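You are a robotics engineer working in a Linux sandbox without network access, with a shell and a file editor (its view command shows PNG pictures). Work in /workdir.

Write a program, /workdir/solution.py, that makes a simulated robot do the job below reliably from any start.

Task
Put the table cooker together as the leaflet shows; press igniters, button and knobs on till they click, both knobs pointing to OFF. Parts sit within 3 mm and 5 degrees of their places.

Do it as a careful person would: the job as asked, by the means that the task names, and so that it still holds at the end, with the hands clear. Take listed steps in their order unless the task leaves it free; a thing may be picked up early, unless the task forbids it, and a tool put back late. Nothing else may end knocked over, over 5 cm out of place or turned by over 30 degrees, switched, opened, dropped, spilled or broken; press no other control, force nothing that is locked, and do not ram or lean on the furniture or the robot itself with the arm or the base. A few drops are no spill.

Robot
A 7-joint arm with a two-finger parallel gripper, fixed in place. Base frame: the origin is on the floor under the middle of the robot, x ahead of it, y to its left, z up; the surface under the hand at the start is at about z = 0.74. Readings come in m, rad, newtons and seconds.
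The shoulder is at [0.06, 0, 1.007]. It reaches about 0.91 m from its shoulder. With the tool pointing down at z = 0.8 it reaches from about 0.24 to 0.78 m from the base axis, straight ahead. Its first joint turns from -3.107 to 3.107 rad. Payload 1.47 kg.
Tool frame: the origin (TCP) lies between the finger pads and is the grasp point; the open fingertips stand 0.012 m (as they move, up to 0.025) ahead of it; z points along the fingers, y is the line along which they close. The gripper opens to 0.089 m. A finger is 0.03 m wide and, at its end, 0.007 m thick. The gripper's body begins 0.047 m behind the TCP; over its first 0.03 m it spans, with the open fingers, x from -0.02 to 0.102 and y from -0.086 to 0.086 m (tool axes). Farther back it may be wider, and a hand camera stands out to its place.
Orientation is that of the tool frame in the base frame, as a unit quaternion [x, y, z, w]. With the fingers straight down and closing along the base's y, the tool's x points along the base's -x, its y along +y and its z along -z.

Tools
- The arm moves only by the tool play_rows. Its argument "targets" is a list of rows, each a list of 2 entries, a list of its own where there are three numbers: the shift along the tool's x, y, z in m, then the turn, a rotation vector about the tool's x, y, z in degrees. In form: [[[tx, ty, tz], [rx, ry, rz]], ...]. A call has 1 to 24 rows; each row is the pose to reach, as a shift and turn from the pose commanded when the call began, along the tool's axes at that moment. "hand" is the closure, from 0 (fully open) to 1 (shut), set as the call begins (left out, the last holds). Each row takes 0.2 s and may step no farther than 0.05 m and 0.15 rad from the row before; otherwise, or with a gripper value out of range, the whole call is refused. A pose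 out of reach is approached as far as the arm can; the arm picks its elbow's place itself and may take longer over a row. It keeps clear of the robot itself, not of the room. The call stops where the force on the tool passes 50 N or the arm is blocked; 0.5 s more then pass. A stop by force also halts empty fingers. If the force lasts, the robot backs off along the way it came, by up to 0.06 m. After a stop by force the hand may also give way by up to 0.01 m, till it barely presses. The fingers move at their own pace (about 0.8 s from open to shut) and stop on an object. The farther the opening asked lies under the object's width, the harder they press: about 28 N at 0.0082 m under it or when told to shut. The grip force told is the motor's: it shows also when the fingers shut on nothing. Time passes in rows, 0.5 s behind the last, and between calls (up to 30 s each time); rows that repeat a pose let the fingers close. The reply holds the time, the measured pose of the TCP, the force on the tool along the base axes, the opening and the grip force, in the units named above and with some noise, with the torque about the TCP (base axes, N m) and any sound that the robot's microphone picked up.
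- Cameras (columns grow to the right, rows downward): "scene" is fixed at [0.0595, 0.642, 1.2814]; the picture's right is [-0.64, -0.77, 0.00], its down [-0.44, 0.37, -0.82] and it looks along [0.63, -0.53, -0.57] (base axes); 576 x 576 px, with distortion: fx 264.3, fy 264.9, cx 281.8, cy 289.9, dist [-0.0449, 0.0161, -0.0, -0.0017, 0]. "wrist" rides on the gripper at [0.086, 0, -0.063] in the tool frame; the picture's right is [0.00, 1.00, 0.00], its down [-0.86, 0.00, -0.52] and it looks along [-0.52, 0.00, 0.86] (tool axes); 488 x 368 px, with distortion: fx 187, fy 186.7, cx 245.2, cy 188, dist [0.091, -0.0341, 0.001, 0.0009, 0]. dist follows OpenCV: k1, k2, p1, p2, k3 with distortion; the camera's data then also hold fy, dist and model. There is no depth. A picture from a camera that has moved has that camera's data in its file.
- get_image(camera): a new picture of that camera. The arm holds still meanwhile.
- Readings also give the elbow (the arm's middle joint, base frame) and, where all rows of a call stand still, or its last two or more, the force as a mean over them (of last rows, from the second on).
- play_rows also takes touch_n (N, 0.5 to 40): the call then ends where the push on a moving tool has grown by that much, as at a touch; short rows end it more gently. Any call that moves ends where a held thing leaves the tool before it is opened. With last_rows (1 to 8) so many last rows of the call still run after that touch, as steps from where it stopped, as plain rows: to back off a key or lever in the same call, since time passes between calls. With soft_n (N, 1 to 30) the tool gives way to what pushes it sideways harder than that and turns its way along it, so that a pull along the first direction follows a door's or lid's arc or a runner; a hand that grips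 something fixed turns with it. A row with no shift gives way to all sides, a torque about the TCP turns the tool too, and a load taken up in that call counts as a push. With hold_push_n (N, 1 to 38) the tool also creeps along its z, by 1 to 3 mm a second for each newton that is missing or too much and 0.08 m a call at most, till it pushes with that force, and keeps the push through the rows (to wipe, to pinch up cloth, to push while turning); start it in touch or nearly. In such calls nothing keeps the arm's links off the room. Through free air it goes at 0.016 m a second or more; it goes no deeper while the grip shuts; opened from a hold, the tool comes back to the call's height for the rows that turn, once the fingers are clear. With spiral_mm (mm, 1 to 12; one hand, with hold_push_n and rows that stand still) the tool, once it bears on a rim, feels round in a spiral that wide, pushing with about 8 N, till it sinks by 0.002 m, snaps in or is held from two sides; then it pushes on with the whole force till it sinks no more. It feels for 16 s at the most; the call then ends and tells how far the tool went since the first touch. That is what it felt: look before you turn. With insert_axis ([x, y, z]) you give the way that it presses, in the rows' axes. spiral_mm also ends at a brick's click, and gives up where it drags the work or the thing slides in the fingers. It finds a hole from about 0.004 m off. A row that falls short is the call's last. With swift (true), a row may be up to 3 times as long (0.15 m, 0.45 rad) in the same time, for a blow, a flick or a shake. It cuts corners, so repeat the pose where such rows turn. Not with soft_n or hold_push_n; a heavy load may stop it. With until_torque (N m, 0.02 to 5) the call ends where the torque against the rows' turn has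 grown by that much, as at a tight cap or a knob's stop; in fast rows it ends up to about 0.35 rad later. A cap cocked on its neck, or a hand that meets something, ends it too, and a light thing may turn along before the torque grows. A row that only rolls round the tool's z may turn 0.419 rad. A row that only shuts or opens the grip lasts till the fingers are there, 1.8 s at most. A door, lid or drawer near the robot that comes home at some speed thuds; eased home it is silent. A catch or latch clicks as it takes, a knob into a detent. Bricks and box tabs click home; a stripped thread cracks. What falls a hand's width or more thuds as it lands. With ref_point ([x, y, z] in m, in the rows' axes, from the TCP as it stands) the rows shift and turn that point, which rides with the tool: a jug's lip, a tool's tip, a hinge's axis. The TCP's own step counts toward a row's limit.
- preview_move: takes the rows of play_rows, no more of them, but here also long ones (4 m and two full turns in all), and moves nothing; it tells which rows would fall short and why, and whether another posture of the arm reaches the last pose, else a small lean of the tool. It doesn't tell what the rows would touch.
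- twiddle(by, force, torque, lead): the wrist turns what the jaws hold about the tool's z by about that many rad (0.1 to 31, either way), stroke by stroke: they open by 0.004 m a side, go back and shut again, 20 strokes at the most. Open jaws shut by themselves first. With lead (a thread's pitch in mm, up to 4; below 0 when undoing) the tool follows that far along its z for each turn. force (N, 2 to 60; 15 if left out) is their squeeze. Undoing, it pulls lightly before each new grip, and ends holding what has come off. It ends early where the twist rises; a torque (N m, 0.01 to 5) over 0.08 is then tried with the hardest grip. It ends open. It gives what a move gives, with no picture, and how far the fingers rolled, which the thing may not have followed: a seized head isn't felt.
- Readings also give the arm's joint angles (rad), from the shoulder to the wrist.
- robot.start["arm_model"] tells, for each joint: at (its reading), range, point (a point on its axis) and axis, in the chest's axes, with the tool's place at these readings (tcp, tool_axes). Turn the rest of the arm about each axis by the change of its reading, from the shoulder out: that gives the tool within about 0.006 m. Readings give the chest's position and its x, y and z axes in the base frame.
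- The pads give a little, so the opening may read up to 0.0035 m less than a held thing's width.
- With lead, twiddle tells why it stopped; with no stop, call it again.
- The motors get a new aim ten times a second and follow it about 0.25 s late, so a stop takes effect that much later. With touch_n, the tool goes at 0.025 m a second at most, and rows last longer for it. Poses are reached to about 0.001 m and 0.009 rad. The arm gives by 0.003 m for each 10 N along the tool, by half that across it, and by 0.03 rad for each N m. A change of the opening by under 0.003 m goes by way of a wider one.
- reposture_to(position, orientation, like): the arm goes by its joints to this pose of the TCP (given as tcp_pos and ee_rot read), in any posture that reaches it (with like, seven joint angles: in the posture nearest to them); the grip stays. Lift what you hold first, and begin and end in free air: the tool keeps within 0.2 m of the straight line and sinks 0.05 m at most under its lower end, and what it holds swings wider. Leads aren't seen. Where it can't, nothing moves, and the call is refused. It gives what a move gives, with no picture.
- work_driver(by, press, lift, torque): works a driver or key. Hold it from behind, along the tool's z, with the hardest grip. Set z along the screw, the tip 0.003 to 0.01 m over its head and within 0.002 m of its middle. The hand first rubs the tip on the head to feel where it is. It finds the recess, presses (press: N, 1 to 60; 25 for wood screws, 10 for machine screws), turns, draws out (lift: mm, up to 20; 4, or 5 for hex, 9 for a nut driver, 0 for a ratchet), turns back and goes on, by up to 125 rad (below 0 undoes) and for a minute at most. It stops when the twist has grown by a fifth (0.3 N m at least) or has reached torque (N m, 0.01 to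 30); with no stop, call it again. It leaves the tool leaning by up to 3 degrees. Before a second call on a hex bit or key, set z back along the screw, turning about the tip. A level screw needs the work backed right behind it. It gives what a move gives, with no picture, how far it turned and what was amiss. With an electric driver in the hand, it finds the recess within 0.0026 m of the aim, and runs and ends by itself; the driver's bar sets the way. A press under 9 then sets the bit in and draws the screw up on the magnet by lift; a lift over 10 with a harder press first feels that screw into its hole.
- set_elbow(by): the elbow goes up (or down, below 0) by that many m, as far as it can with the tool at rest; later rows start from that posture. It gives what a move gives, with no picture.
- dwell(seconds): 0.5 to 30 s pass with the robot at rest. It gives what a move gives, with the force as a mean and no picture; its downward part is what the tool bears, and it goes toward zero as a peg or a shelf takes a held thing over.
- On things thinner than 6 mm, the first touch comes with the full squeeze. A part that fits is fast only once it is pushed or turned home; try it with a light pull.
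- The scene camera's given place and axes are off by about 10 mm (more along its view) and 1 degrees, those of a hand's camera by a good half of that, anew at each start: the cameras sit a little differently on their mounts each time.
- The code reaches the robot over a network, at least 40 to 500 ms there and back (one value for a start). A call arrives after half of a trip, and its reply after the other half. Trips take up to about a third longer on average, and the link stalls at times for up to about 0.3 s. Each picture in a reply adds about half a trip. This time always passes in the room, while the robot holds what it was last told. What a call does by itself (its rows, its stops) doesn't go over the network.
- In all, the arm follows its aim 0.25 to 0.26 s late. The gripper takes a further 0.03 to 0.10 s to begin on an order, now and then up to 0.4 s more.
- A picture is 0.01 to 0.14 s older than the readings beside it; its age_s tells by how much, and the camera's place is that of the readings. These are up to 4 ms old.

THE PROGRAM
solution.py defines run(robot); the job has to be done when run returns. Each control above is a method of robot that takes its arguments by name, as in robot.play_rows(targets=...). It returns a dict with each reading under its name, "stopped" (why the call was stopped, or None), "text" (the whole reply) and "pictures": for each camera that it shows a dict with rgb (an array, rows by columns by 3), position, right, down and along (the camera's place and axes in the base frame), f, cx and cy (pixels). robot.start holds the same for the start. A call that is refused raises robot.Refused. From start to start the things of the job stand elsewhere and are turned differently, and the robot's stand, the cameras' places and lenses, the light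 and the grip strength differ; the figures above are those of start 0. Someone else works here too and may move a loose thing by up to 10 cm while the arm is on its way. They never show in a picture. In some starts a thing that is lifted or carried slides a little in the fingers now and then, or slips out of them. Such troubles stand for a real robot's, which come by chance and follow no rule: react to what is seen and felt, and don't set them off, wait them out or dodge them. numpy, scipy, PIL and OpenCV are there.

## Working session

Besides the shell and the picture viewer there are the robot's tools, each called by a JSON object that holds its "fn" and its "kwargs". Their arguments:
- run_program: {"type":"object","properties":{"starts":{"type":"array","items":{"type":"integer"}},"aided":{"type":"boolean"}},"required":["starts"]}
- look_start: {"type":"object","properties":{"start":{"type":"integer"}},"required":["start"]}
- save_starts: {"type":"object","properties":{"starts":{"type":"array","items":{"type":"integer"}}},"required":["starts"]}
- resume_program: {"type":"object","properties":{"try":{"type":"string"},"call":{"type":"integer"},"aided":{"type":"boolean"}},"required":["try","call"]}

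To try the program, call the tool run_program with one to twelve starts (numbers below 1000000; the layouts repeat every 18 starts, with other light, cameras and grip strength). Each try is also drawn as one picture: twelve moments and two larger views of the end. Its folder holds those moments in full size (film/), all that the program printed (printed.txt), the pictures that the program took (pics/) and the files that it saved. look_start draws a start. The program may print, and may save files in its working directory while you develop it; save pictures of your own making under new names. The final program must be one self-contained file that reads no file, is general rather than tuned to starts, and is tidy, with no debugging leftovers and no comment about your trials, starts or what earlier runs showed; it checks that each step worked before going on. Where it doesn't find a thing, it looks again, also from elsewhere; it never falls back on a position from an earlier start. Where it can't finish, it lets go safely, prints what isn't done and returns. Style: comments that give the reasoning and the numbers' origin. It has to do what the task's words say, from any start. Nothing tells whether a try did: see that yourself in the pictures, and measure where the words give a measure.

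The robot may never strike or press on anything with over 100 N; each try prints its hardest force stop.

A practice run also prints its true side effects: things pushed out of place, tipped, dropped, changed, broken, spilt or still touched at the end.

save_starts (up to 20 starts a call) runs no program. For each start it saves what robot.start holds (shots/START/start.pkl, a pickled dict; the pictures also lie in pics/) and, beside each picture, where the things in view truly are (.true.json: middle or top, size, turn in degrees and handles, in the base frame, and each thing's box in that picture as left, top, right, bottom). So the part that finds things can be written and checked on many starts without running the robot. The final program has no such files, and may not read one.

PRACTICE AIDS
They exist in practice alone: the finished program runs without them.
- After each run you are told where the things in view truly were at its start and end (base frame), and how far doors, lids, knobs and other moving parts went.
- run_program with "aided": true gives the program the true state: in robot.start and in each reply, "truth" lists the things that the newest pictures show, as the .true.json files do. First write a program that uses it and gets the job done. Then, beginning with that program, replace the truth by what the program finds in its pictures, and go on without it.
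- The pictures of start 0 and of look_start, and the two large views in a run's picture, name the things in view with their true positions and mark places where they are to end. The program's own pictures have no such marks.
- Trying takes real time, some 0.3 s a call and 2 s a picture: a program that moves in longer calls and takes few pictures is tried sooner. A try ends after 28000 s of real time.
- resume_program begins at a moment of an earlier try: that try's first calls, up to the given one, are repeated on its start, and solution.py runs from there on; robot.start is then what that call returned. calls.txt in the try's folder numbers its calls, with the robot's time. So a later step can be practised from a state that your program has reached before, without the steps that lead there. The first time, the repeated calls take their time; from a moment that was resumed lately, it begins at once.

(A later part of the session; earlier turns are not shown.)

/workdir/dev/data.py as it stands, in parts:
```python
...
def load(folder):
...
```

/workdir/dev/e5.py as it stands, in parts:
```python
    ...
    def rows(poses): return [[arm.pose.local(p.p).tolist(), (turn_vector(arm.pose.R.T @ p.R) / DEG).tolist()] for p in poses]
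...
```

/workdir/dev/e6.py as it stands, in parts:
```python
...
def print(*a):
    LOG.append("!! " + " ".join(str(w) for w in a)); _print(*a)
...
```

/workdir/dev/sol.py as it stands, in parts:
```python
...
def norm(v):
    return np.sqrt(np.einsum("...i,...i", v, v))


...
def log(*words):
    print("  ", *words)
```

```bash
cd /workdir/runs; grep -h -A1 "\] untwist " */log.txt | cut -c1-150 | head -60; grep -c refused */log.txt | grep -v ":0"; grep -h "halt" */log.txt | cut -c1-170 | tail -50
```

```text
[213 p47 t420] untwist [-0.7 -0.5  0.3  2.4  0.1  1.2 -0.1]
[214 p47 t421] untwisted [-0.4 -0.5 -0.   2.4 -0.   1.2  0. ]
--
[170 p40 t370] untwist [ 0.5 -0.5 -0.1  2.4 -0.1  1.2  0.1]
[171 p40 t371] untwisted [ 0.3 -0.5  0.   2.4  0.   1.2 -0. ]
--
[198 p45 t427] untwist [-2.3  0.6  2.7  2.4 -0.2  1.3  0.2]
[199 p45 t432] untwisted [ 0.3 -0.5  0.   2.4  0.   1.2 -0. ]
--
[5 p2 t11] untwist [ 0.5 -0.5 -0.2  2.4 -0.1  1.2  0.1]
[6 p2 t13] untwisted [ 0.3 -0.5  0.   2.4  0.   1.2 -0. ]
--
[152 p43 t346] untwist [-0.7 -0.8  0.8  2.4  0.5  1.4 -0.5]
[153 p43 t348] untwisted [ 0.3 -0.5  0.   2.4  0.   1.2 -0. ]
--
[357 p92 t820] untwist [-1.9  0.7  2.5  2.4 -0.4  1.3  0.4]
[358 p92 t824] untwisted [ 0.3 -0.5  0.   2.4  0.   1.2  0. ]
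--
[490 p123 t1129] untwist [-0.2 -0.6  0.4  2.4  0.2  1.3 -0.2]
[491 p123 t1131] untwisted [ 0.3 -0.5  0.   2.4  0.   1.2 -0. ]
--
[664 p168 t1494] untwist [-0.4 -0.6  0.6  2.4  0.3  1.3 -0.3]
[665 p168 t1495] untwisted [ 0.3 -0.5  0.   2.4  0.   1.2  0. ]
--
[5 p2 t13] untwist [ 1.3 -0.5 -0.3  2.4 -0.1  1.3  0.1]
[6 p2 t15] untwisted [ 0.9 -0.5  0.   2.4  0.   1.2 -0. ]
--
[129 p41 t308] untwist [-0.9 -0.8  0.8  2.4  0.6  1.4 -0.5]
[130 p41 t310] untwisted [ 0.2 -0.5 -0.   2.4  0.   1.2 -0. ]
--
[164 p46 t366] untwist [ 2.5  0.6 -2.5  2.4  0.4  1.3 -0.4]
[165 p46 t370] untwisted [ 0.2 -0.5  0.   2.4  0.   1.2  0. ]
--
[308 p79 t695] untwist [-0.4 -0.6  0.5  2.4  0.3  1.3 -0.3]
[309 p79 t697] untwisted [ 0.2 -0.5  0.   2.4  0.   1.2 -0. ]
--
[93 p29 t239] untwist [ 0.3 -0.6 -0.6  2.4 -0.3  1.3  0.3]
[94 p29 t241] untwisted [-0.4 -0.5 -0.   2.4 -0.   1.2  0. ]
--
[331 p74 t808] untwist [-0.7 -0.5  0.3  2.4  0.1  1.3 -0.1]
[332 p74 t810] untwisted [-0.4 -0.5 -0.   2.4 -0.   1.2 -0. ]
--
[348 p79 t872] untwist [-1.5 -0.8  0.8  2.4  0.5  1.4 -0.5]
[349 p79 t874] untwisted [-0.4 -0.5 -0.   2.4 -0.   1.2  0. ]
--
[3 p1 t9] untwist [ 1.1 -0.6 -0.5  2.4 -0.3  1.3  0.3]
[4 p1 t11] untwisted [ 0.5 -0.5  0.   2.4  0.   1.2  0. ]
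--
[915 p222 t1935] untwist [-0.3 -0.5  0.9  2.1  0.4  1.4  0.4]
[916 p222 t1936] untwisted [ 0.5 -0.5  0.   2.4  0.   1.2 -0. ]
--
[5 p2 t13] untwist [ 0.5 -0.5 -0.2  2.4 -0.1  1.2  0.1]
[6 p2 t14] untwisted [ 0.3 -0.5  0.   2.4  0.   1.2 -0. ]
--
[74 p27 t275] untwist [-0.5 -0.7  0.7  2.4  0.4  1.3 -0.4]
[75 p27 t277] untwisted [ 0.3 -0.5  0.   2.4  0.   1.2 -0. ]
--
[524 p117 t1929] untwist [ 0.1 -0.5  0.2  2.4  0.1  1.2 -0.1]
[525 p117 t1930] untwisted [ 0.3 -0.5  0.   2.4  0.   1.2 -0. ]
--
[71 p24 t145] right igniter halt R 0.86 tilt 85 lean 48 43 roll -1.0 2.5 [ 0.549 -0.105  0.752]
[41 p18 t106] left igniter halt R 0.58 tilt 90 lean 56 34 roll 2.3 0.4 [ 0.368 -0.324  0.799]
[42 p18 t128] left igniter halt R 0.58 tilt 90 lean 56 34 roll 2.3 0.4 [ 0.368 -0.324  0.799]
[43 p18 t146] left igniter halt R 0.58 tilt 90 lean 56 34 roll 2.3 0.4 [ 0.368 -0.324  0.799]
[44 p18 t162] left igniter halt R 0.58 tilt 90 lean 56 34 roll 2.3 0.4 [ 0.368 -0.324  0.799]
[45 p18 t177] left igniter halt R 0.58 tilt 90 lean 56 34 roll 2.3 0.4 [ 0.368 -0.324  0.799]
[46 p18 t192] left igniter halt R 0.58 tilt 90 lean 56 34 roll 2.3 0.4 [ 0.368 -0.324  0.799]
[47 p18 t210] left igniter halt R 0.58 tilt 90 lean 56 34 roll 2.3 0.4 [ 0.368 -0.324  0.799]
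[48 p18 t223] left igniter halt R 0.58 tilt 90 lean 56 34 roll 2.3 0.4 [ 0.368 -0.324  0.799]
[70 p24 t168] right igniter halt R 0.58 tilt 90 lean 10 10 roll 2.1 0.0 [ 0.319 -0.406  0.753]
[95 p29 t221] right igniter halt R 0.52 tilt 90 lean 64 26 roll 2.1 0.7 [ 0.368 -0.325  0.8  ]
[133 p35 t309] right igniter halt R 0.52 tilt 90 lean 56 34 roll 0.1 0.7 [ 0.368 -0.325  0.8  ]
[192 p57 t505] right igniter halt R 0.52 tilt 90 lean 64 26 roll -1.9 0.4 [ 0.368 -0.325  0.8  ]
[96 p39 t236] right igniter halt R 0.86 tilt 96 lean 48 54 roll -1.0 -2.5 [ 0.55  -0.105  0.753]
[71 p24 t145] right igniter halt R 0.58 tilt 90 lean 10 10 roll 2.1 0.0 [ 0.458 -0.446  0.753]
[95 p29 t196] right igniter halt R 0.64 tilt 90 lean 48 42 roll 0.0 0.8 [ 0.368 -0.325  0.8  ]
[69 p26 t172] left igniter halt R 0.48 tilt 90 lean 56 34 roll -2.1 -0.8 [0.368 0.293 0.799]
[100 p32 t253] right igniter halt R 0.58 tilt 107 lean 10 27 roll -1.1 2.4 [ 0.47  -0.447  0.753]
[102 p33 t278] right igniter halt R 0.58 tilt 90 lean 10 10 roll 2.1 0.0 [ 0.467 -0.514  0.753]
[129 p38 t342] right igniter halt R 0.69 tilt 90 lean 0 0 roll -0.0 -0.0 [ 0.568 -0.432  0.753]
[155 p43 t402] right igniter halt R 0.71 tilt 90 lean 48 42 roll 0.0 0.8 [ 0.369 -0.325  0.8  ]
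[87 p31 t225] left drip ring halt R 0.69 tilt 9 lean 9 0 roll -0.1 0.1 [ 0.388 -0.006  0.748]
[68 p26 t202] left igniter halt R 0.5 tilt 90 lean 0 0 roll -0.2 0.9 [0.417 0.504 0.753]
[73 p27 t243] left igniter halt R 0.5 tilt 90 lean 0 0 roll 2.9 -0.9 [0.348 0.417 0.753]
[81 p28 t291] left igniter halt R 0.5 tilt 90 lean 0 0 roll -0.2 0.9 [0.417 0.504 0.753]
[87 p29 t336] left igniter halt R 0.5 tilt 90 lean 0 0 roll 2.9 -0.9 [0.348 0.417 0.753]
[93 p30 t380] left igniter halt R 0.5 tilt 88 lean 2 0 roll -0.2 0.9 [0.417 0.504 0.753]
[99 p31 t424] left igniter halt R 0.5 tilt 90 lean 0 0 roll 2.9 -0.9 [0.348 0.417 0.753]
[105 p32 t468] left igniter halt R 0.5 tilt 90 lean 0 0 roll -0.2 0.9 [0.417 0.504 0.753]
[113 p33 t515] left igniter halt R 0.5 tilt 90 lean 0 0 roll 2.9 -0.9 [0.348 0.417 0.753]
[119 p34 t559] left igniter halt R 0.5 tilt 90 lean 0 0 roll -0.2 0.9 [0.417 0.504 0.753]
[126 p35 t613] right igniter halt R 0.5 tilt 90 lean 0 0 roll -0.3 0.9 [0.417 0.504 0.753]
[131 p36 t652] right igniter halt R 0.5 tilt 90 lean 0 0 roll -0.3 0.9 [0.417 0.504 0.753]
[138 p37 t692] right igniter halt R 0.5 tilt 90 lean 0 0 roll 2.9 -0.9 [0.348 0.417 0.753]
[144 p38 t737] right igniter halt R 0.5 tilt 90 lean 0 0 roll -0.2 0.9 [0.417 0.504 0.753]
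[151 p39 t782] right igniter halt R 0.5 tilt 90 lean 0 0 roll 2.9 -0.9 [0.348 0.417 0.753]
[158 p40 t828] right igniter halt R 0.5 tilt 90 lean 30 30 roll -0.2 0.9 [0.398 0.444 0.753]
[161 p41 t866] right igniter halt R 0.5 tilt 90 lean 0 0 roll -0.2 -0.9 [0.428 0.496 0.753]
[163 p42 t899] right igniter halt R 0.5 tilt 90 lean 30 30 roll -0.2 0.9 [0.398 0.444 0.753]
[165 p43 t932] right igniter halt R 0.5 tilt 90 lean 0 0 roll -0.2 -0.9 [0.428 0.496 0.753]
[167 p44 t964] right igniter halt R 0.5 tilt 90 lean 30 30 roll -0.2 0.9 [0.398 0.444 0.753]
[173 p45 t1005] right igniter halt R 0.5 tilt 90 lean 30 30 roll -0.2 0.9 [0.398 0.444 0.753]
[179 p46 t1044] right igniter halt R 0.5 tilt 90 lean 30 30 roll 2.9 -1.0 [0.428 0.496 0.753]
[138 p51 t340] right igniter halt R 0.86 tilt 90 lean 48 48 roll -0.9 -2.4 [ 0.574 -0.134  0.753]
[159 p56 t390] right igniter halt R 0.59 tilt 90 lean 64 26 roll 1.3 -0.7 [0.418 0.393 0.8  ]
[206 p69 t528] right igniter halt R 0.52 tilt 90 lean 56 34 roll -1.9 -0.8 [0.418 0.393 0.8  ]
[74 p24 t156] right igniter halt R 0.58 tilt 90 lean 10 10 roll 2.1 0.0 [ 0.465 -0.514  0.753]
[96 p29 t207] right igniter halt R 0.7 tilt 90 lean 56 34 roll -0.0 0.8 [ 0.368 -0.325  0.8  ]
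[62 p24 t133] right igniter halt R 0.86 tilt 90 lean 48 48 roll -0.9 -2.4 [ 0.573 -0.135  0.753]
[86 p29 t184] right igniter halt R 0.59 tilt 90 lean 64 26 roll 1.3 -0.7 [0.418 0.393 0.8  ]
```

```bash
cd /workdir/runs; for r in 019_start83 018_start65 019_start78; do echo == $r; grep -n "right igniter" $r/log.txt | head -1 | cut -d: -f1 | { read a; sed -n "$a,\$p" $r/log.txt | sed '/drip ring/,$d' | cut -c1-200; }; done; cat /tmp/q.py; cat ../dev/data.py
```

```text
== 019_start83
[62 p24 t133] right igniter halt R 0.86 tilt 90 lean 48 48 roll -0.9 -2.4 [ 0.573 -0.135  0.753]
[64 p25 t148] hover [-0.2 -0.1  0. ] 90 0.62 0.69 3
[70 p25 t155] grip 9.6 10.2 [-0.1 -0.5  0.3] [-0.2, -0.2, -0.3]
[74 p26 t163] in hand [0.6  0.41] [0.3 0.5 0.1] [-0. -0.  0.] 0.6
[77 p26 t170] set down -0.1 0
[86 p29 t184] fallen [([0.564, -0.128, 0.753], 90, 126, np.float64(0.52))]
[86 p29 t184] right igniter halt R 0.59 tilt 90 lean 64 26 roll 1.3 -0.7 [0.418 0.393 0.8  ]
[88 p30 t212] hover [-0.2  0.2 -0. ] 90 0.52 0.37 3
[97 p30 t221] grip 10.2 10.2 [-0.1  0.1  0.6] [-0.5, 0.3, 1.0]
[103 p31 t237] in hand [0.39 0.4 ] [-5.9 -0.2  6.1] [ 0.  12.4 -0. ] 9.3
[106 p32 t240] in hand [0.8  0.57] [-0.2 -0.1  0.1] [ 0.   0.3 -0. ] 0.2
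[108 p32 t246] set down -0.4 0.0015
[117 p35 t258] fallen [([0.418, 0.397, 0.811], 0, -136, np.float64(0.74))]
[117 p35 t258] right igniter direct R 0.58 tilt 0 lean 0 0 roll 0.1 0.3 [0.491 0.149 0.786]
[119 p36 t270] hover [0.  0.2 0. ] 0 0.74 0.76 3
[123 p36 t276] grip 10.5 10.2 [0.3 0.5 0.2] [0.4, 0.0, 0.4]
[127 p37 t280] in hand [0.85 0.68] [-0.2  0.1  0.4] [ 0.2 -1.   0. ] 0.5
[127 p37 t280] cooker [-0.  -0.1  0. ] [[0.9  0.47]]
[132 p37 t285] over [-0.1  0.6 -0.2] [ 0.2 -0.2 -0.2]
[133 p37 t288] touch -0.0 drop 0.0 True
[137 p38 t291] seated [ 0.1 -0.5  0. ] [-0.  0. -0.] [0.9 0.9 0.9] 
== 018_start65
[115 p44 t283] right igniter direct R 0.6 tilt 42 lean 22 20 roll -0.8 -1.0 [0.492 0.149 0.786]
[117 p45 t299] hover [-0.1 -0.2 -0.9] 42 0.34 0.4 3
[122 p45 t305] grip 0.0 10.2 [ 0.3 -0.3 -0.4] [-0.1, 0.4, -0.3]
!! right igniter: the fingers closed to 0 mm instead of 10 mm
[138 p51 t340] fallen [([0.526, 0.689, 0.745], 90, 89, np.float64(0.55))]
[138 p51 t340] right igniter halt R 0.86 tilt 90 lean 48 48 roll -0.9 -2.4 [ 0.574 -0.134  0.753]
[140 p52 t355] hover [-0.   0.1  0. ] 90 0.55 0.57 3
[143 p52 t360] grip 9.5 10.2 [-0.1 -0.1 -0. ] [0.6, 0.1, 0.1]
[147 p53 t368] in hand [0.63 0.4 ] [0.4 0.4 0. ] [ 0.  0. -0.] 0.6
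[150 p53 t375] set down 0.0 0
[159 p56 t390] fallen [([0.568, -0.125, 0.753], 90, 129, np.float64(0.46))]
[159 p56 t390] right igniter halt R 0.59 tilt 90 lean 64 26 roll 1.3 -0.7 [0.418 0.393 0.8  ]
[161 p57 t420] hover [-0.6 -0.1 -0. ] 90 0.46 0.47 3
[164 p57 t426] grip 10.3 10.2 [-0.   0.5  0.3] [-0.2, 0.8, 0.6]
[169 p58 t437] in hand [0.52 0.27] [0.1 0.3 0.2] [-0.1 -1.5  0. ] 0.4
[171 p58 t443] set down 0.9 0.0015
[180 p61 t455] fallen [([0.419, 0.393, 0.81], 0, -74, np.float64(0.68))]
[180 p61 t455] right igniter direct R 0.57 tilt 0 lean 0 0 roll 0.0 0.3 [0.492 0.149 0.786]
[182 p62 t471] hover [-0.   0.1  0. ] 0 0.68 0.69 3
[186 p62 t477] grip 10.5 10.2 [ 0.1  0.5 -0.4] [0.3, 0.2, 0.1]
[191 p63 t482] DROP right igniter [-4. 35.  0.] [([0.498, 0.175, 0.791], 88), ([0.491, 0.319, 0.797], 0)]
!! right igniter: dropped on purpose
[191 p63 t482] lost at [0.489 0.185 0.829] 0.0265
[195 p64 t493] untwist [ 0.4 -0.5  0.1  2.4  0.1  1.2 -0.1]
[196 p64 t494] untwisted [ 0.5 -0.5  0.   2.4  0.   1.2 -0. ]
[200 p66 t499] fallen [([0.498, 0.175, 0.791], 90, -46, np.float64(0.72))]
[206 p69 t528] fallen [([0.498, 0.175, 0.791], 90, -46, np.float64(0.78))]
[206 p69 t528] right igniter halt R 0.52 tilt 90 lean 56 34 roll -1.9 -0.8 [0.418 0.393 0.8  ]
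[209 p70 t553] hover [-0.   0.2 -0. ] 90 0.78 0.76 3
[213 p70 t559] grip 10.5 10.2 [0.1 0.6 0.2] [0.1, 0.1, -0.5]
[217 p71 t566] in hand [0.46 0.47] [-7.1  0.2  7.9] [-0.1  1.3  0. ] 10.6
[219 p72 t567] in hand [0.69 0.46] [ 0.1  0.  -0.1] [ 0.1  1.2 -0. ] 0.2
[221 p72 t573] set down -2.1 0
[230 p75 t585] fallen [([0.418, 0.403, 0.81], 0, -102, np.float64(0.77))]
[230 p75 t585] right igniter direct R 0.58 tilt 0 lean 0 0 roll 0.1 0.3 [0.492 0.149 0.786]
[232 p76 t598] hover [-0.1  0.2  0.2] 0 0.77 0.69 3
[236 p76 t604] grip 10.4 10.2 [-0.   0.6 -0.5] [0.4, 0.5, 0.8]
[240 p77 t609] in hand [0.63 0.52] [-0.   0.4 -0.1] [ 0. -0.  0.] 0.4
[240 p77 t609] cooker [-0.1 -0.2  0. ] [[0.93 0.47]]
[243 p77 t612] over [-0.3 -0.1 -0.1] [ 0.1 -0.2  0. ]
[244 p77 t615] touch 0.1 drop 0.0 True
[248 p78 t619] seated [ 0.1 -0.1  0. ] [0. 0. 0.] [0.92 0.92 0.92] 
== 019_start78
[74 p24 t156] right igniter halt R 0.58 tilt 90 lean 10 10 roll 2.1 0.0 [ 0.465 -0.514  0.753]
[76 p25 t174] hover [ 0.  -0.  -0.1] 90 0.58 0.62 3
[81 p25 t181] grip 10.7 10.2 [ 0.   0.4 -0.2] [0.3, 0.0, -0.2]
[85 p26 t188] in hand [0.81 0.64] [-1.2  0.  -0.1] [0.1 1.4 0.4] 1.2
[87 p26 t194] set down -0.3 0
[96 p29 t207] fallen [([0.461, -0.508, 0.753], 90, 129, np.float64(0.42))]
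[96 p29 t207] right igniter halt R 0.7 tilt 90 lean 56 34 roll -0.0 0.8 [ 0.368 -0.325  0.8  ]
[98 p30 t230] hover [ 0.3  0.  -0.1] 90 0.42 0.46 3
[106 p30 t239] grip 10.4 10.2 [-0.2  0.8  0.5] [0.3, -0.8, 0.2]
[110 p31 t246] in hand [0.51 0.3 ] [ 0.1 -0.   0.2] [ 0.1  0.7 -0.1] 0.2
[112 p31 t251] set down 0.6 0
[121 p34 t265] fallen [([0.367, -0.325, 0.81], 0, -121, np.float64(0.78))]
[121 p34 t265] right igniter direct R 0.49 tilt 0 lean 0 0 roll -0.0 -0.6 [ 0.442 -0.251  0.786]
[123 p35 t280] hover [-0.1  0.1  0. ] 0 0.78 0.78 3
[126 p35 t285] grip 10.6 10.2 [-0.6 -0.3 -0.1] [0.1, -0.2, -0.6]
[130 p36 t289] in hand [0.69 0.3 ] [-0.4  0.1  0. ] [-0.1 -0.4 -0. ] 0.5
[130 p36 t289] cooker [-0.7 -0.4  0. ] [[0.9  0.48]]
[135 p36 t294] over [0.9 0.2 0. ] [ 0.1 -0.1  0.2]
[136 p36 t295] touch 8.8 drop 0.0 False
[137 p36 t300] spiral [-0.6  0.5 -0.1] True stopped in row 4: it sank and bears again, or is held from t
[141 p37 t303] seated [-0.7  0.3  0. ] [-0.  0. -0.] [0.85 0.85 0.83] 
import pickle,numpy as np,sys
d=pickle.load(open('/workdir/runs/'+sys.argv[1]+'/rec.pkl','rb'))
seen=set(); a,b=int(sys.argv[3]),int(sys.argv[4]); out={}
for n,T in d['truth']:
    if a<=n<=b:
        out[n]=[(t['centre'],t['tilt']) for t in T if t['name']==sys.argv[2]] or out.get(n)
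last=None
for n,v in out.items():
    if v and v!=last: print(n,v); last=v
from sol import *
import pickle, glob, os, time
def runs():
    return {int(d.split('start')[1]):d for d in sorted(glob.glob('/workdir/runs/00[67]_start*'))}
def merged_truth(d):
    out=[]
    for T in [d['start'].get('truth') or []]+[t for _,t in d['truth']]:
        for t in T:
            if not any(o['name']==t['name'] and norm(np.array(o['centre'])-t['centre'])<0.003 for o in out): out.append(t)
    return out
def load(folder):
    d=pickle.load(open(folder+'/rec.pkl','rb')); mount=Mount(d['start'])
    views=[View(r['picture'],mount,r['reply']) if r['wrist'] else View(r['picture']) for r in d['rec']]
    first=[View(d['start']['pictures']['scene']),View(d['start']['pictures']['wrist'],mount,d['start'])]
    cache=folder+'/cal.pkl'
    if os.path.exists(cache): mount.reported,mount.bias,mount.error,cooker=pickle.load(open(cache,'rb'))
    else:
        cooker=calibrate(mount,[v for v in views if v.mount][:6],spot_cooker(first,0.8)[0]); pickle.dump((mount.reported,mount.bias,mount.error,cooker),open(cache,'wb'))
    for v in views+first: v.update()
    return d,mount,first,views,cooker,merged_truth(d) if 'truth' in d else []
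def setup(folder):
    d,mount,first,views,cooker,T=load(folder)
    table=Table(); table.cooker=Body(COOKER,cooker); table.frame=cooker; table.z=cooker.p[2]-COOKER_HEIGHT
    cache=folder+'/tab.pkl'
    if os.path.exists(cache): L,table.grey,B=pickle.load(open(cache,'rb'))
    else:
        table.leaflet=Body(LEAFLET,spot_leaflet(first+views[:6],cooker)); fit_leaflet(views[:15],table); L=table.leaflet.pose
        table.grey=table_grey(views[6:15],table); B=[b.pose for b in find_boards(views[6:15],table)]
        pickle.dump((L,table.grey,B),open(cache,'wb'))
    table.leaflet=Body(LEAFLET,L); table.boards=[Body(BOARD,b) for b in B]
    return d,mount,views,table,T
```

```bash
cd /workdir/dev; export OMP_NUM_THREADS=1 OPENBLAS_NUM_THREADS=1; cat > /tmp/a3.py <<'E'
import pickle,glob,re,numpy as np,gc
from scipy.spatial.transform import Rotation as Ro
for f in sorted(glob.glob('/workdir/runs/01[5-9]_start*/log.txt')):
    L=open(f).read().splitlines(); rows=[]; name=None; grip=None
    for l in L:
        m=re.match(r'\[(\d+) p(\d+) t\d+\] (.*)',l)
        if not m: continue
        c,p,t=int(m[1]),int(m[2]),m[3]
        if ' direct R' in t or ' halt R' in t: name=re.sub(r'^(left|right) ','',re.split(' direct| halt',t)[0]); lean=re.search(r'lean (\d+) (\d+)',t).groups()
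        if t.startswith('grip'): grip=(c,p)
        if t.startswith('in hand') and float(t.split()[-1])>1.8: rows.append((name,lean,grip,c,p,t))
    if not rows: continue
    try: d=pickle.load(open(f[:-7]+'rec.pkl','rb'))
    except Exception: continue
    if not d['truth']: continue
    S={s[0]:s[4] for s in d['states']}
    def T(p,name,near):
        c=[np.array(t['centre']) for n,TT in d['truth'] if n==p-1 for t in TT if t['name']==name]
        return min(c,key=lambda x:np.linalg.norm(x-near)) if c else None
    for name,lean,(gc_,gp),c,p,t in rows:
        a,b=S[gc_],S[c]; ta=T(gp,name,a['tcp_pos']); 
        # truth of the picture p is stored with n = p-1; take the last entry
        cb=[np.array(x['centre']) for n,TT in d['truth'] if n==p-1 for x in TT if x['name']==name][-2:]
        ca=[np.array(x['centre']) for n,TT in d['truth'] if n==gp-1 for x in TT if x['name']==name][-2:]
        if not ca or not cb: continue
        ta=min(ca,key=lambda x:np.linalg.norm(x-a['tcp_pos'])); tb=min(cb,key=lambda x:np.linalg.norm(x-b['tcp_pos']))
        la=Ro.from_quat(a['ee_rot']).inv().apply(ta-a['tcp_pos']); lb=Ro.from_quat(b['ee_rot']).inv().apply(tb-b['tcp_pos'])
        print(f.split('/')[3][:11],name,lean,'true',np.round((lb-la)*1e3,1),'|',t[8:])
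    del d; gc.collect()
E
timeout 560 python3 /tmp/a3.py
```

```text
Traceback (most recent call last):
  File "/tmp/a3.py", line 26, in <module>
    ta=min(ca,key=lambda x:np.linalg.norm(x-a['tcp_pos'])); tb=min(cb,key=lambda x:np.linalg.norm(x-b['tcp_pos']))
                                                               ~~~^^^^^^^^^^^^^^^^^^^^^^^^^^^^^^^^^^^^^^^^^^^^^^^^
  File "/tmp/a3.py", line 26, in <lambda>
    ta=min(ca,key=lambda x:np.linalg.norm(x-a['tcp_pos'])); tb=min(cb,key=lambda x:np.linalg.norm(x-b['tcp_pos']))
                                                                                                  ~^~~~~~~~~~~~~
TypeError: unsupported operand type(s) for -: 'float' and 'NoneType'
```

```bash
cd /workdir/dev; export OMP_NUM_THREADS=1 OPENBLAS_NUM_THREADS=1; sed -i "s/a,b=S\[gc_\],S\[c\];/a,b=S[gc_],[S[k] for k in (c,c-1,c-2) if S[k]['tcp_pos'] is not None][0];/" /tmp/a3.py; timeout 560 python3 /tmp/a3.py
```

```text
016_start49 drip ring ('48', '48') true [-1.5 -1.9 -2.7] | [0.28 0.69] [-1.8 -0.4 -3.6] [0.2 1.2 0.4] 4.0
017_start57 pan support ('1', '0') true [0.6 0.5 1.4] | [0.79 0.58] [-0.4  0.  -0.2] [0.1 2.6 0.2] 2.5
017_start60 igniter ('48', '42') true [ 0.6 -1.1 -0. ] | [0.47 0.53] [-5.9  0.   4.7] [ 0.1 -4.2 -0.1] 7.7
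017_start65 drip ring ('1', '0') true [-0.2 -0.1 -2.1] | [0.43 0.7 ] [ 0.2  0.  -0.9] [ 1.5 -3.8  0. ] 2.6
017_start65 drip ring ('1', '0') true [ 0.5 -0.1 -3.8] | [0.5  0.74] [ 0.2  0.1 -1.2] [ 1.3 -4.3  0.2] 2.8
017_start65 drip ring ('0', '0') true [-0.   0.4 -2.2] | [0.48 0.76] [ 0.2 -0.1 -0.9] [-1.8 -3.7  0. ] 2.7
017_start65 drip ring ('0', '0') true [ 0.4  0.5 -4.4] | [0.49 0.75] [ 0.1 -0.2 -0.9] [-1.6 -3.6 -0.2] 2.6
017_start65 drip ring ('0', '0') true [-1.1  0.3 -2.7] | [0.54 0.77] [ 0.4 -0.  -1.1] [-1.2 -3.7  0. ] 2.4
017_start65 drip ring ('0', '0') true [-1.4  0.4 -4.3] | [0.51 0.76] [ 0.  -0.1 -0.8] [-1.4 -3.9 -0.2] 2.5
017_start65 drip ring ('0', '0') true [ 0.4  0.1 -1. ] | [0.62 0.7 ] [ 0.3  0.1 -0.1] [ 1.2 -4.3  0. ] 2.3
017_start65 drip ring ('0', '0') true [-0.3  0.1 -3.1] | [0.5  0.77] [-0.3  0.1  0. ] [ 1.8 -4.9  0.5] 2.9
017_start65 drip ring ('0', '0') true [-0.1  0.  -2.3] | [0.47 0.76] [ 0.3  0.1 -0.9] [ 1.6 -3.7  0. ] 2.6
017_start65 drip ring ('0', '0') true [-0.1  0.  -4.1] | [0.54 0.76] [ 0.1  0.1 -0.8] [ 1.7 -4.   0.3] 2.7
017_start65 drip ring ('0', '0') true [-0.8 -0.  -2.6] | [0.44 0.64] [ 0.4  0.3 -1.3] [ 2.6 -3.4  0.1] 3.4
017_start65 drip ring ('0', '0') true [-0.7 -0.2 -5.4] | [0.48 0.69] [ 0.1  0.2 -1.1] [ 2.2 -3.7  0.3] 3.1
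018_start55 gas knob ('33', '56') true [-1.6  0.3  1.2] | [0.24 0.33] [-1.5 -0.1  6. ] [ 0.  -7.8 -0.1] 7.2
018_start62 large flame cap ('0', '0') true [-0.7  0.7 -0.2] | [0.45 0.58] [-0.4  0.  -0.2] [  0.3 -12.    0. ] 3.3
018_start62 pan support ('5', '0') true [-0.4 -0.5 -7.5] | [0.33 0.5 ] [ 1.6  0.2 -1. ] [ 0.3 -8.  -0.6] 8.8
018_start62 pan support ('15', '0') true [-0.2  0.9 -1. ] | [0.49 0.53] [0.8 0.1 1.5] [ 0.7 -3.3 -0.1] 2.6
018_start62 pan support ('27', '0') true [ 3.7  0.  11.3] | [0.23 0.44] [-0.8  0.2  0.6] [ 0.6 11.6 -0. ] 12.3
018_start65 igniter ('56', '34') true [ 0.7  0.9 -0.1] | [0.46 0.47] [-7.1  0.2  7.9] [-0.1  1.3  0. ] 10.6
019_start73 drip ring ('4', '0') true [-0.5 -0.9 -0.3] | [0.84 0.67] [ 0.  -0.   0.3] [-0.2 -3.9 -0. ] 2.0
019_start73 pan support ('3', '0') true [ 0.6 -0.4  2.2] | [0.52 0.54] [-0.5  0.3 -0.1] [0.  3.1 0.1] 3.1
019_start74 gas knob ('36', '10') true [3.6 0.4 5.3] | [0.22 0.39] [ 7.6 -0.2  7.7] [ -0.2 -17.4  -0.2] 9.3
019_start75 small burner body ('1', '20') true [-0.8 -0.7  2.8] | [0.57 0.58] [-0.1  0.3  3. ] [ 0.1 -1.1  0. ] 3.0
019_start78 pan support ('0', '0') true [ 0.5 -0.2  2.6] | [0.68 0.55] [-0.4  0.4  0.2] [ 0.3  2.2 -0. ] 2.4
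019_start82 drip ring ('2', '10') true [3.8 0.4 0.5] | [0.5  0.76] [ 3.9  0.2 -0.3] [-0.8  0.9 -0.2] 4.3
019_start82 large burner body ('0', '0') true [-0.3  0.2  3.3] | [0.52 0.59] [0.4 0.  2.6] [-0.1  0.6  0. ] 2.7
019_start83 igniter ('64', '26') true [-0.5 -0.   0.2] | [0.39 0.4 ] [-5.9 -0.2  6.1] [ 0.  12.4 -0. ] 9.3
```

```bash
cd /workdir/dev; cp -r src src_bak7; sed -n 150,279p src/a_geom.py; cat src/f_cooker.py
```

```text
        return (t0 < t1) & (least < self.r1 - SKIN) & (np.maximum(r0, r1) > self.r0 + SKIN)

    def surface(self, gap):
        radii = {r for r in (self.r0, self.r1) if r > 0}
        points = np.vstack([circle(r, z, gap)[0] for r in radii for z in spread(self.z0, self.z1, gap)])
        return points + [*self.at, 0]


class Box:
    def __init__(self, x0, x1, y0, y1, z0, z1, R=np.eye(3)):
        corners = np.array([[x0, y0, z0], [x1, y1, z1]]) * MM
        self.low, self.high, self.R, self.top = corners.min(0), corners.max(0), R, corners[:, 2].max()

    def distance(self, X):
        X = X @ self.R
        return box_distance(np.maximum(self.low - X, X - self.high))

    def hides(self, X, eye):
        t0, t1 = slab(X @ self.R, (eye - X) @ self.R, self.low + SKIN, self.high - SKIN)
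        return np.maximum(t0.max(1), 0) < np.minimum(t1.min(1), 1)

    def surface(self, gap):
        grid = np.stack(np.meshgrid(*(spread(a, b, gap) for a, b in zip(self.low, self.high))), -1).reshape(-1, 3)
        return grid[((grid == self.low) | (grid == self.high)).any(1)] @ self.R.T


def spread(a, b, gap):
    return np.linspace(a, b, int(np.ceil(abs(b - a) / gap)) + 1)


def circle(r, z, gap):
    """Points on a level circle, and their tangents."""
    count = max(12, int(2 * np.pi * r / gap))
    a = np.arange(count) * 2 * np.pi / count
    return r * level(a) + z * UP, level(a + np.pi / 2)


def stroke(a, b, gap):
    """Points on a straight edge, and their tangents."""
    count = max(1, round(norm(b - a) / gap))
    t = (np.arange(count)[:, None] + 0.5) / count
    return a + t * (b - a), np.tile(unit(b - a), (count, 1))


def outline(corners, R=np.eye(3)):
    corners = np.array(corners, float) @ R.T
    return list(zip(corners[:-1], corners[1:]))


def plate(profile, half, R=np.eye(3)):
    """The edges on both faces of an upright plate with this (x, z) profile."""
    return [edge for y in (-half, half) for edge in outline([(x, y, z) for x, z in profile], R)]


class Shape:
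    """A union of solids, with the circles (r, z[, x, y]) and lines that show as edges in a picture."""

    def __init__(self, solids, circles=(), lines=(), gap=2.5):
        self.solids, self.circles, self.gap = solids, circles, gap * MM
        pieces = [(np.zeros((0, 3)), np.zeros((0, 3)))]
        for r, z, *at in circles:
            points, tangents = circle(r * MM, z * MM, self.gap)
            pieces.append((points + np.array([*(at or (0, 0)), 0]) * MM, tangents))
        pieces += [stroke(a * MM, b * MM, self.gap) for a, b in lines]
        self.points, self.tangents = (np.vstack(column) for column in zip(*pieces))

    def distance(self, X):
        return np.min([solid.distance(X) for solid in self.solids], 0)

    def hides(self, X, eye):
        return np.any([solid.hides(X, eye) for solid in self.solids], 0)

    @cached_property
    def surface(self):
        return np.vstack([solid.surface(5 * MM) for solid in self.solids])

    @cached_property
    def radius(self):
        return norm(self.surface[:, :2]).max()

    @cached_property
    def height(self):
        return self.surface[:, 2].max()

    @cached_property
    def bounds(self):
        return self.surface.min(0), self.surface.max(0)

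    def edges(self, eye):
        """The edge points seen from the eye, the flanks of tall cylinders included, and their tangents."""
        pieces = [(self.points, self.tangents)]
        for tube in self.solids:
            if isinstance(tube, Tube) and tube.z1 - tube.z0 > 5 * MM and tube.r1 > 4 * MM and not tube.at.any():
                half = np.arccos(tube.r1 / max(norm(eye[:2]), tube.r1))
                for foot in tube.r1 * level(heading(eye) + np.array([-half, half])):
                    pieces.append(stroke(foot + tube.z0 * UP, foot + tube.z1 * UP, self.gap))
        points, tangents = (np.vstack(column) for column in zip(*pieces))
        # An edge that points at the eye shrinks to nothing in the picture.
        keep = ~self.hides(points, eye) & (norm(np.cross(tangents, unit(eye - points))) > 0.35)
        return points[keep], tangents[keep]


class Body:
    """A shape at a pose."""

    def __init__(self, shape, pose):
        self.shape, self.pose = shape, pose

    def clearance(self, X, enough=0.03):
        """The least distance to these points, as far as it is under enough."""
        X, (low, high) = self.pose.local(X), self.shape.bounds
        X = X[((X > low - enough) & (X < high + enough)).all(1)]
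        return min(self.shape.distance(X).min(), enough) if len(X) else enough

    def heights(self, X):
        """The height of the body's top over each of these points, or 0 beside it; its tilt is left out."""
        X, z = self.pose.local(X * [1, 1, 0] + self.pose.p * UP), np.zeros(len(X))
        near = norm(X[:, :2]) < self.shape.radius + MM
        for solid in self.shape.solids if near.any() else ():
            under = solid.distance(X[near] * [1, 1, 0] + solid.top * UP) < 1e-6
            z[near] = np.maximum(z[near], under * (self.pose.p[2] + solid.top))
        return z

    def hides(self, X, eye):
        X, eye = self.pose.local(X), self.pose.local(eye)
        t0, t1 = slab(X, eye - X, *self.shape.bounds)
        hidden = np.maximum(t0.max(1), 0) < np.minimum(t1.min(1), 1)
        if hidden.any():
            hidden[hidden] = self.shape.hides(X[hidden], eye)
        return hidden


# ------------------------------------------------ finding the cooker and the leaflet

def mean_at(views, points, image, screens=()):
    """The mean of image(view), stretched from -1 to 1, over the views that show each point; 0 where none does."""
    total = count = 0
    for view in views:
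        seen = view.sees(points, screens)
        total, count = total + seen * (2 * sample(image(view), view.project(points)) - 1), count + seen
    return total / np.maximum(count, 1)


def red_at(views, points):
    return mean_at(views, points, lambda view: view.redness)


PATCH_GAP = 6 * MM
FLAT = (0.01, 0.01, 1e-5, 1e-5, 1e-5, 0.05)  # the spreads of a pose that lies flat at a known height


def spot_patch(values, shape, yaws, holes=lambda x, y: False):
    """For each yaw, how well the values on the ground grid fit (up to 1) a patch of the shape's size."""
    half = np.abs(shape.bounds[0][:2])
    for yaw in yaws:
        local = grid(0.24, 0.24, PATCH_GAP) @ spin(yaw)[:, :2]
        inside = (np.abs(local) < half).all(2) & ~np.array(holes(local[..., 0] / MM, local[..., 1] / MM))
        rest = (np.abs(local) < half + 0.025).all(2) & ~inside
        template = (inside / inside.sum() - rest / rest.sum()) / 2
        yield yaw, cv2.filter2D(values.astype(np.float32), -1, template, borderType=cv2.BORDER_CONSTANT)


def spot_cooker(views, z):
    """The cooker's rough pose, from the red of its top plate, and how well that fits (up to 1)."""
    ground, best = grid(0.9, 0.9, PATCH_GAP) + z * UP, (-1, None)
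    for yaw, scores in spot_patch(red_at(views, ground), COOKER, np.arange(0, 360, 3) * DEG,
                                  lambda x, y: np.hypot(x - WELL_X, abs(y) - WELL_Y) < 47):
        scores[ground @ level(yaw) < 0] = -1  # its knobs face whoever is to work at it
        if scores.max() > best[0]:
            best = scores.max(), Pose(ground.reshape(-1, 3)[scores.argmax()], spin(yaw))
    return best[::-1]


def cooker_in(view, rough):
    """The cooker's pose as one uncalibrated view shows it.  The camera's place is least sure along its
    view, so distances up to 30 mm either way are tried."""
    shifts, turns, toward = grid(0.03, 0.03, 1.5 * MM), turns_about(UP, 4.5, 1.5), unit(view.camera.p - rough.p)
    matches = [best_match(COOKER, rough.shifted(by * toward), [view], shifts, turns) for by in spread(-0.03, 0.03, 6 * MM)]
    fits = [fit_pose(COOKER, pose, [view], [0.01] * 3 + [0.03] * 3, (5, 3, 2, 1.5))
            for pose, _ in sorted(matches, key=lambda match: -match[1])[:3]]
    return max(fits, key=lambda fit: fit[1][0, 0])[0]


def calibrate(mount, views, rough):
    """Finds the hand camera's true place on the tool, together with the cooker's pose, from views of the
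    cooker with the hand turned and leaned in several ways.  Returns that pose, or None if a view doesn't fit."""
    mount.match_readings(views)
    corners, outlines = COOKER.points[::20], []
    for view in views:
        view.update()
        outlines.append(view.project(cooker_in(view, rough)(corners)))

    def model(x, view):
        return rough.varied(np.array([*x[:3], 0, 0, x[3]])), view.tool @ mount.reported.varied(x[4:])

    spreads = np.array([0.05, 0.05, 0.01, 0.1] + [0.01] * 3 + [0.02] * 3)

    def misfit(x):
        gaps = [(view.lens((model(x, view)[1].inverse() @ model(x, view)[0])(corners)) - pixels)[view.within(pixels)]
                for view, pixels in zip(views, outlines)]
        return np.concatenate([np.vstack(gaps).ravel(), x / spreads])

    first = least_squares(misfit, np.zeros(10), x_scale=spreads, loss="cauchy", f_scale=2).x
    x, shares = fit_edges(COOKER, views, lambda x, view: model(first + x, view), spreads, (3, 2, 1.5, 1, 1))
    if shares[:, 0].min() < 0.45:
        return None
    mount.error = (first + x)[4:]
    for view in views:
        view.update()
    return model(first + x, views[0])[0]


def spot_leaflet(views, cooker):
    """The leaflet's rough pose behind the cooker, by its red drawings and the paper between them, or None."""
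    paper = [(s, h) for s in (100, 0, -100) for h in (174, 262)] + [(0, 130), (0, 218)]
    red, white = (np.array([(0, s + aside, h) for s, h in spots for aside in (-12, 12)]) @ LEAFLET_LEAN.T * MM
                  for spots in (DRAWINGS, paper))
    feet, best = cooker(grid(0.11, 0.16, 0.01).reshape(-1, 1, 3) + [0.24, 0, -COOKER_HEIGHT]), (0.25, None)
    for yaw in np.arange(-18, 19, 3) * DEG:
        R = spin(yaw) @ cooker.R
        scores = red_at(views, feet + red @ R.T).mean(1) - red_at(views, feet + white @ R.T).mean(1)
        if scores.max() > best[0]:
            best = scores.max(), Pose(feet[scores.argmax(), 0], R)
    return best[1]


def fit_leaflet(views, table):
    screens = [table.cooker]
    pose = best_match(LEAFLET, table.leaflet.pose, views, grid(0.03, 0.03, 2 * MM), turns_about(UP, 6, 1), screens)[0]
    table.leaflet.pose = fit_pose(LEAFLET, pose, views, FLAT, (3, 2, 1.5), screens)[0]


def table_grey(views, table):
    """The bare table's shades: the median of the least coloured third of what lies around the cooker."""
    ground = table.cooker.pose(grid(0.22, 0.5, 0.01) - COOKER_HEIGHT * UP)
    shades = np.vstack([sample(view.shades, view.project(ground))[view.sees(ground, table.fixtures) > 0]
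                        for view in views])
    return np.median(shades[np.argsort(norm(shades[:, 1:]))[:len(shades) // 3]], 0)


def find_boards(views, table):
    """The green and the yellow board, as far as they are there."""
    ground = table.cooker.pose(grid(0.42, 0.66, PATCH_GAP) + (BOARD_HEIGHT - COOKER_HEIGHT) * UP)
    for colour in BOARD_COLOURS:
        values = mean_at(views, ground, lambda view: table.likeness(view.shades, colour, (0, 0)).astype(np.float32),
                         table.fixtures)
        yaw, scores = max(spot_patch(values, BOARD, np.arange(0, 180, 2) * DEG), key=lambda s: s[1].max())
        if scores.max() > 0.2:
            pose = Pose(ground.reshape(-1, 3)[scores.argmax()] - BOARD_HEIGHT * UP, spin(yaw) @ table.cooker.pose.R)
            pose = best_match(BOARD, pose, views, grid(0.012, 0.012, MM), turns_about(UP, 2, 0.5), table.fixtures)[0]
            yield Body(BOARD, fit_pose(BOARD, pose, views, FLAT, (2, 1.5, 1), table.fixtures)[0])
```

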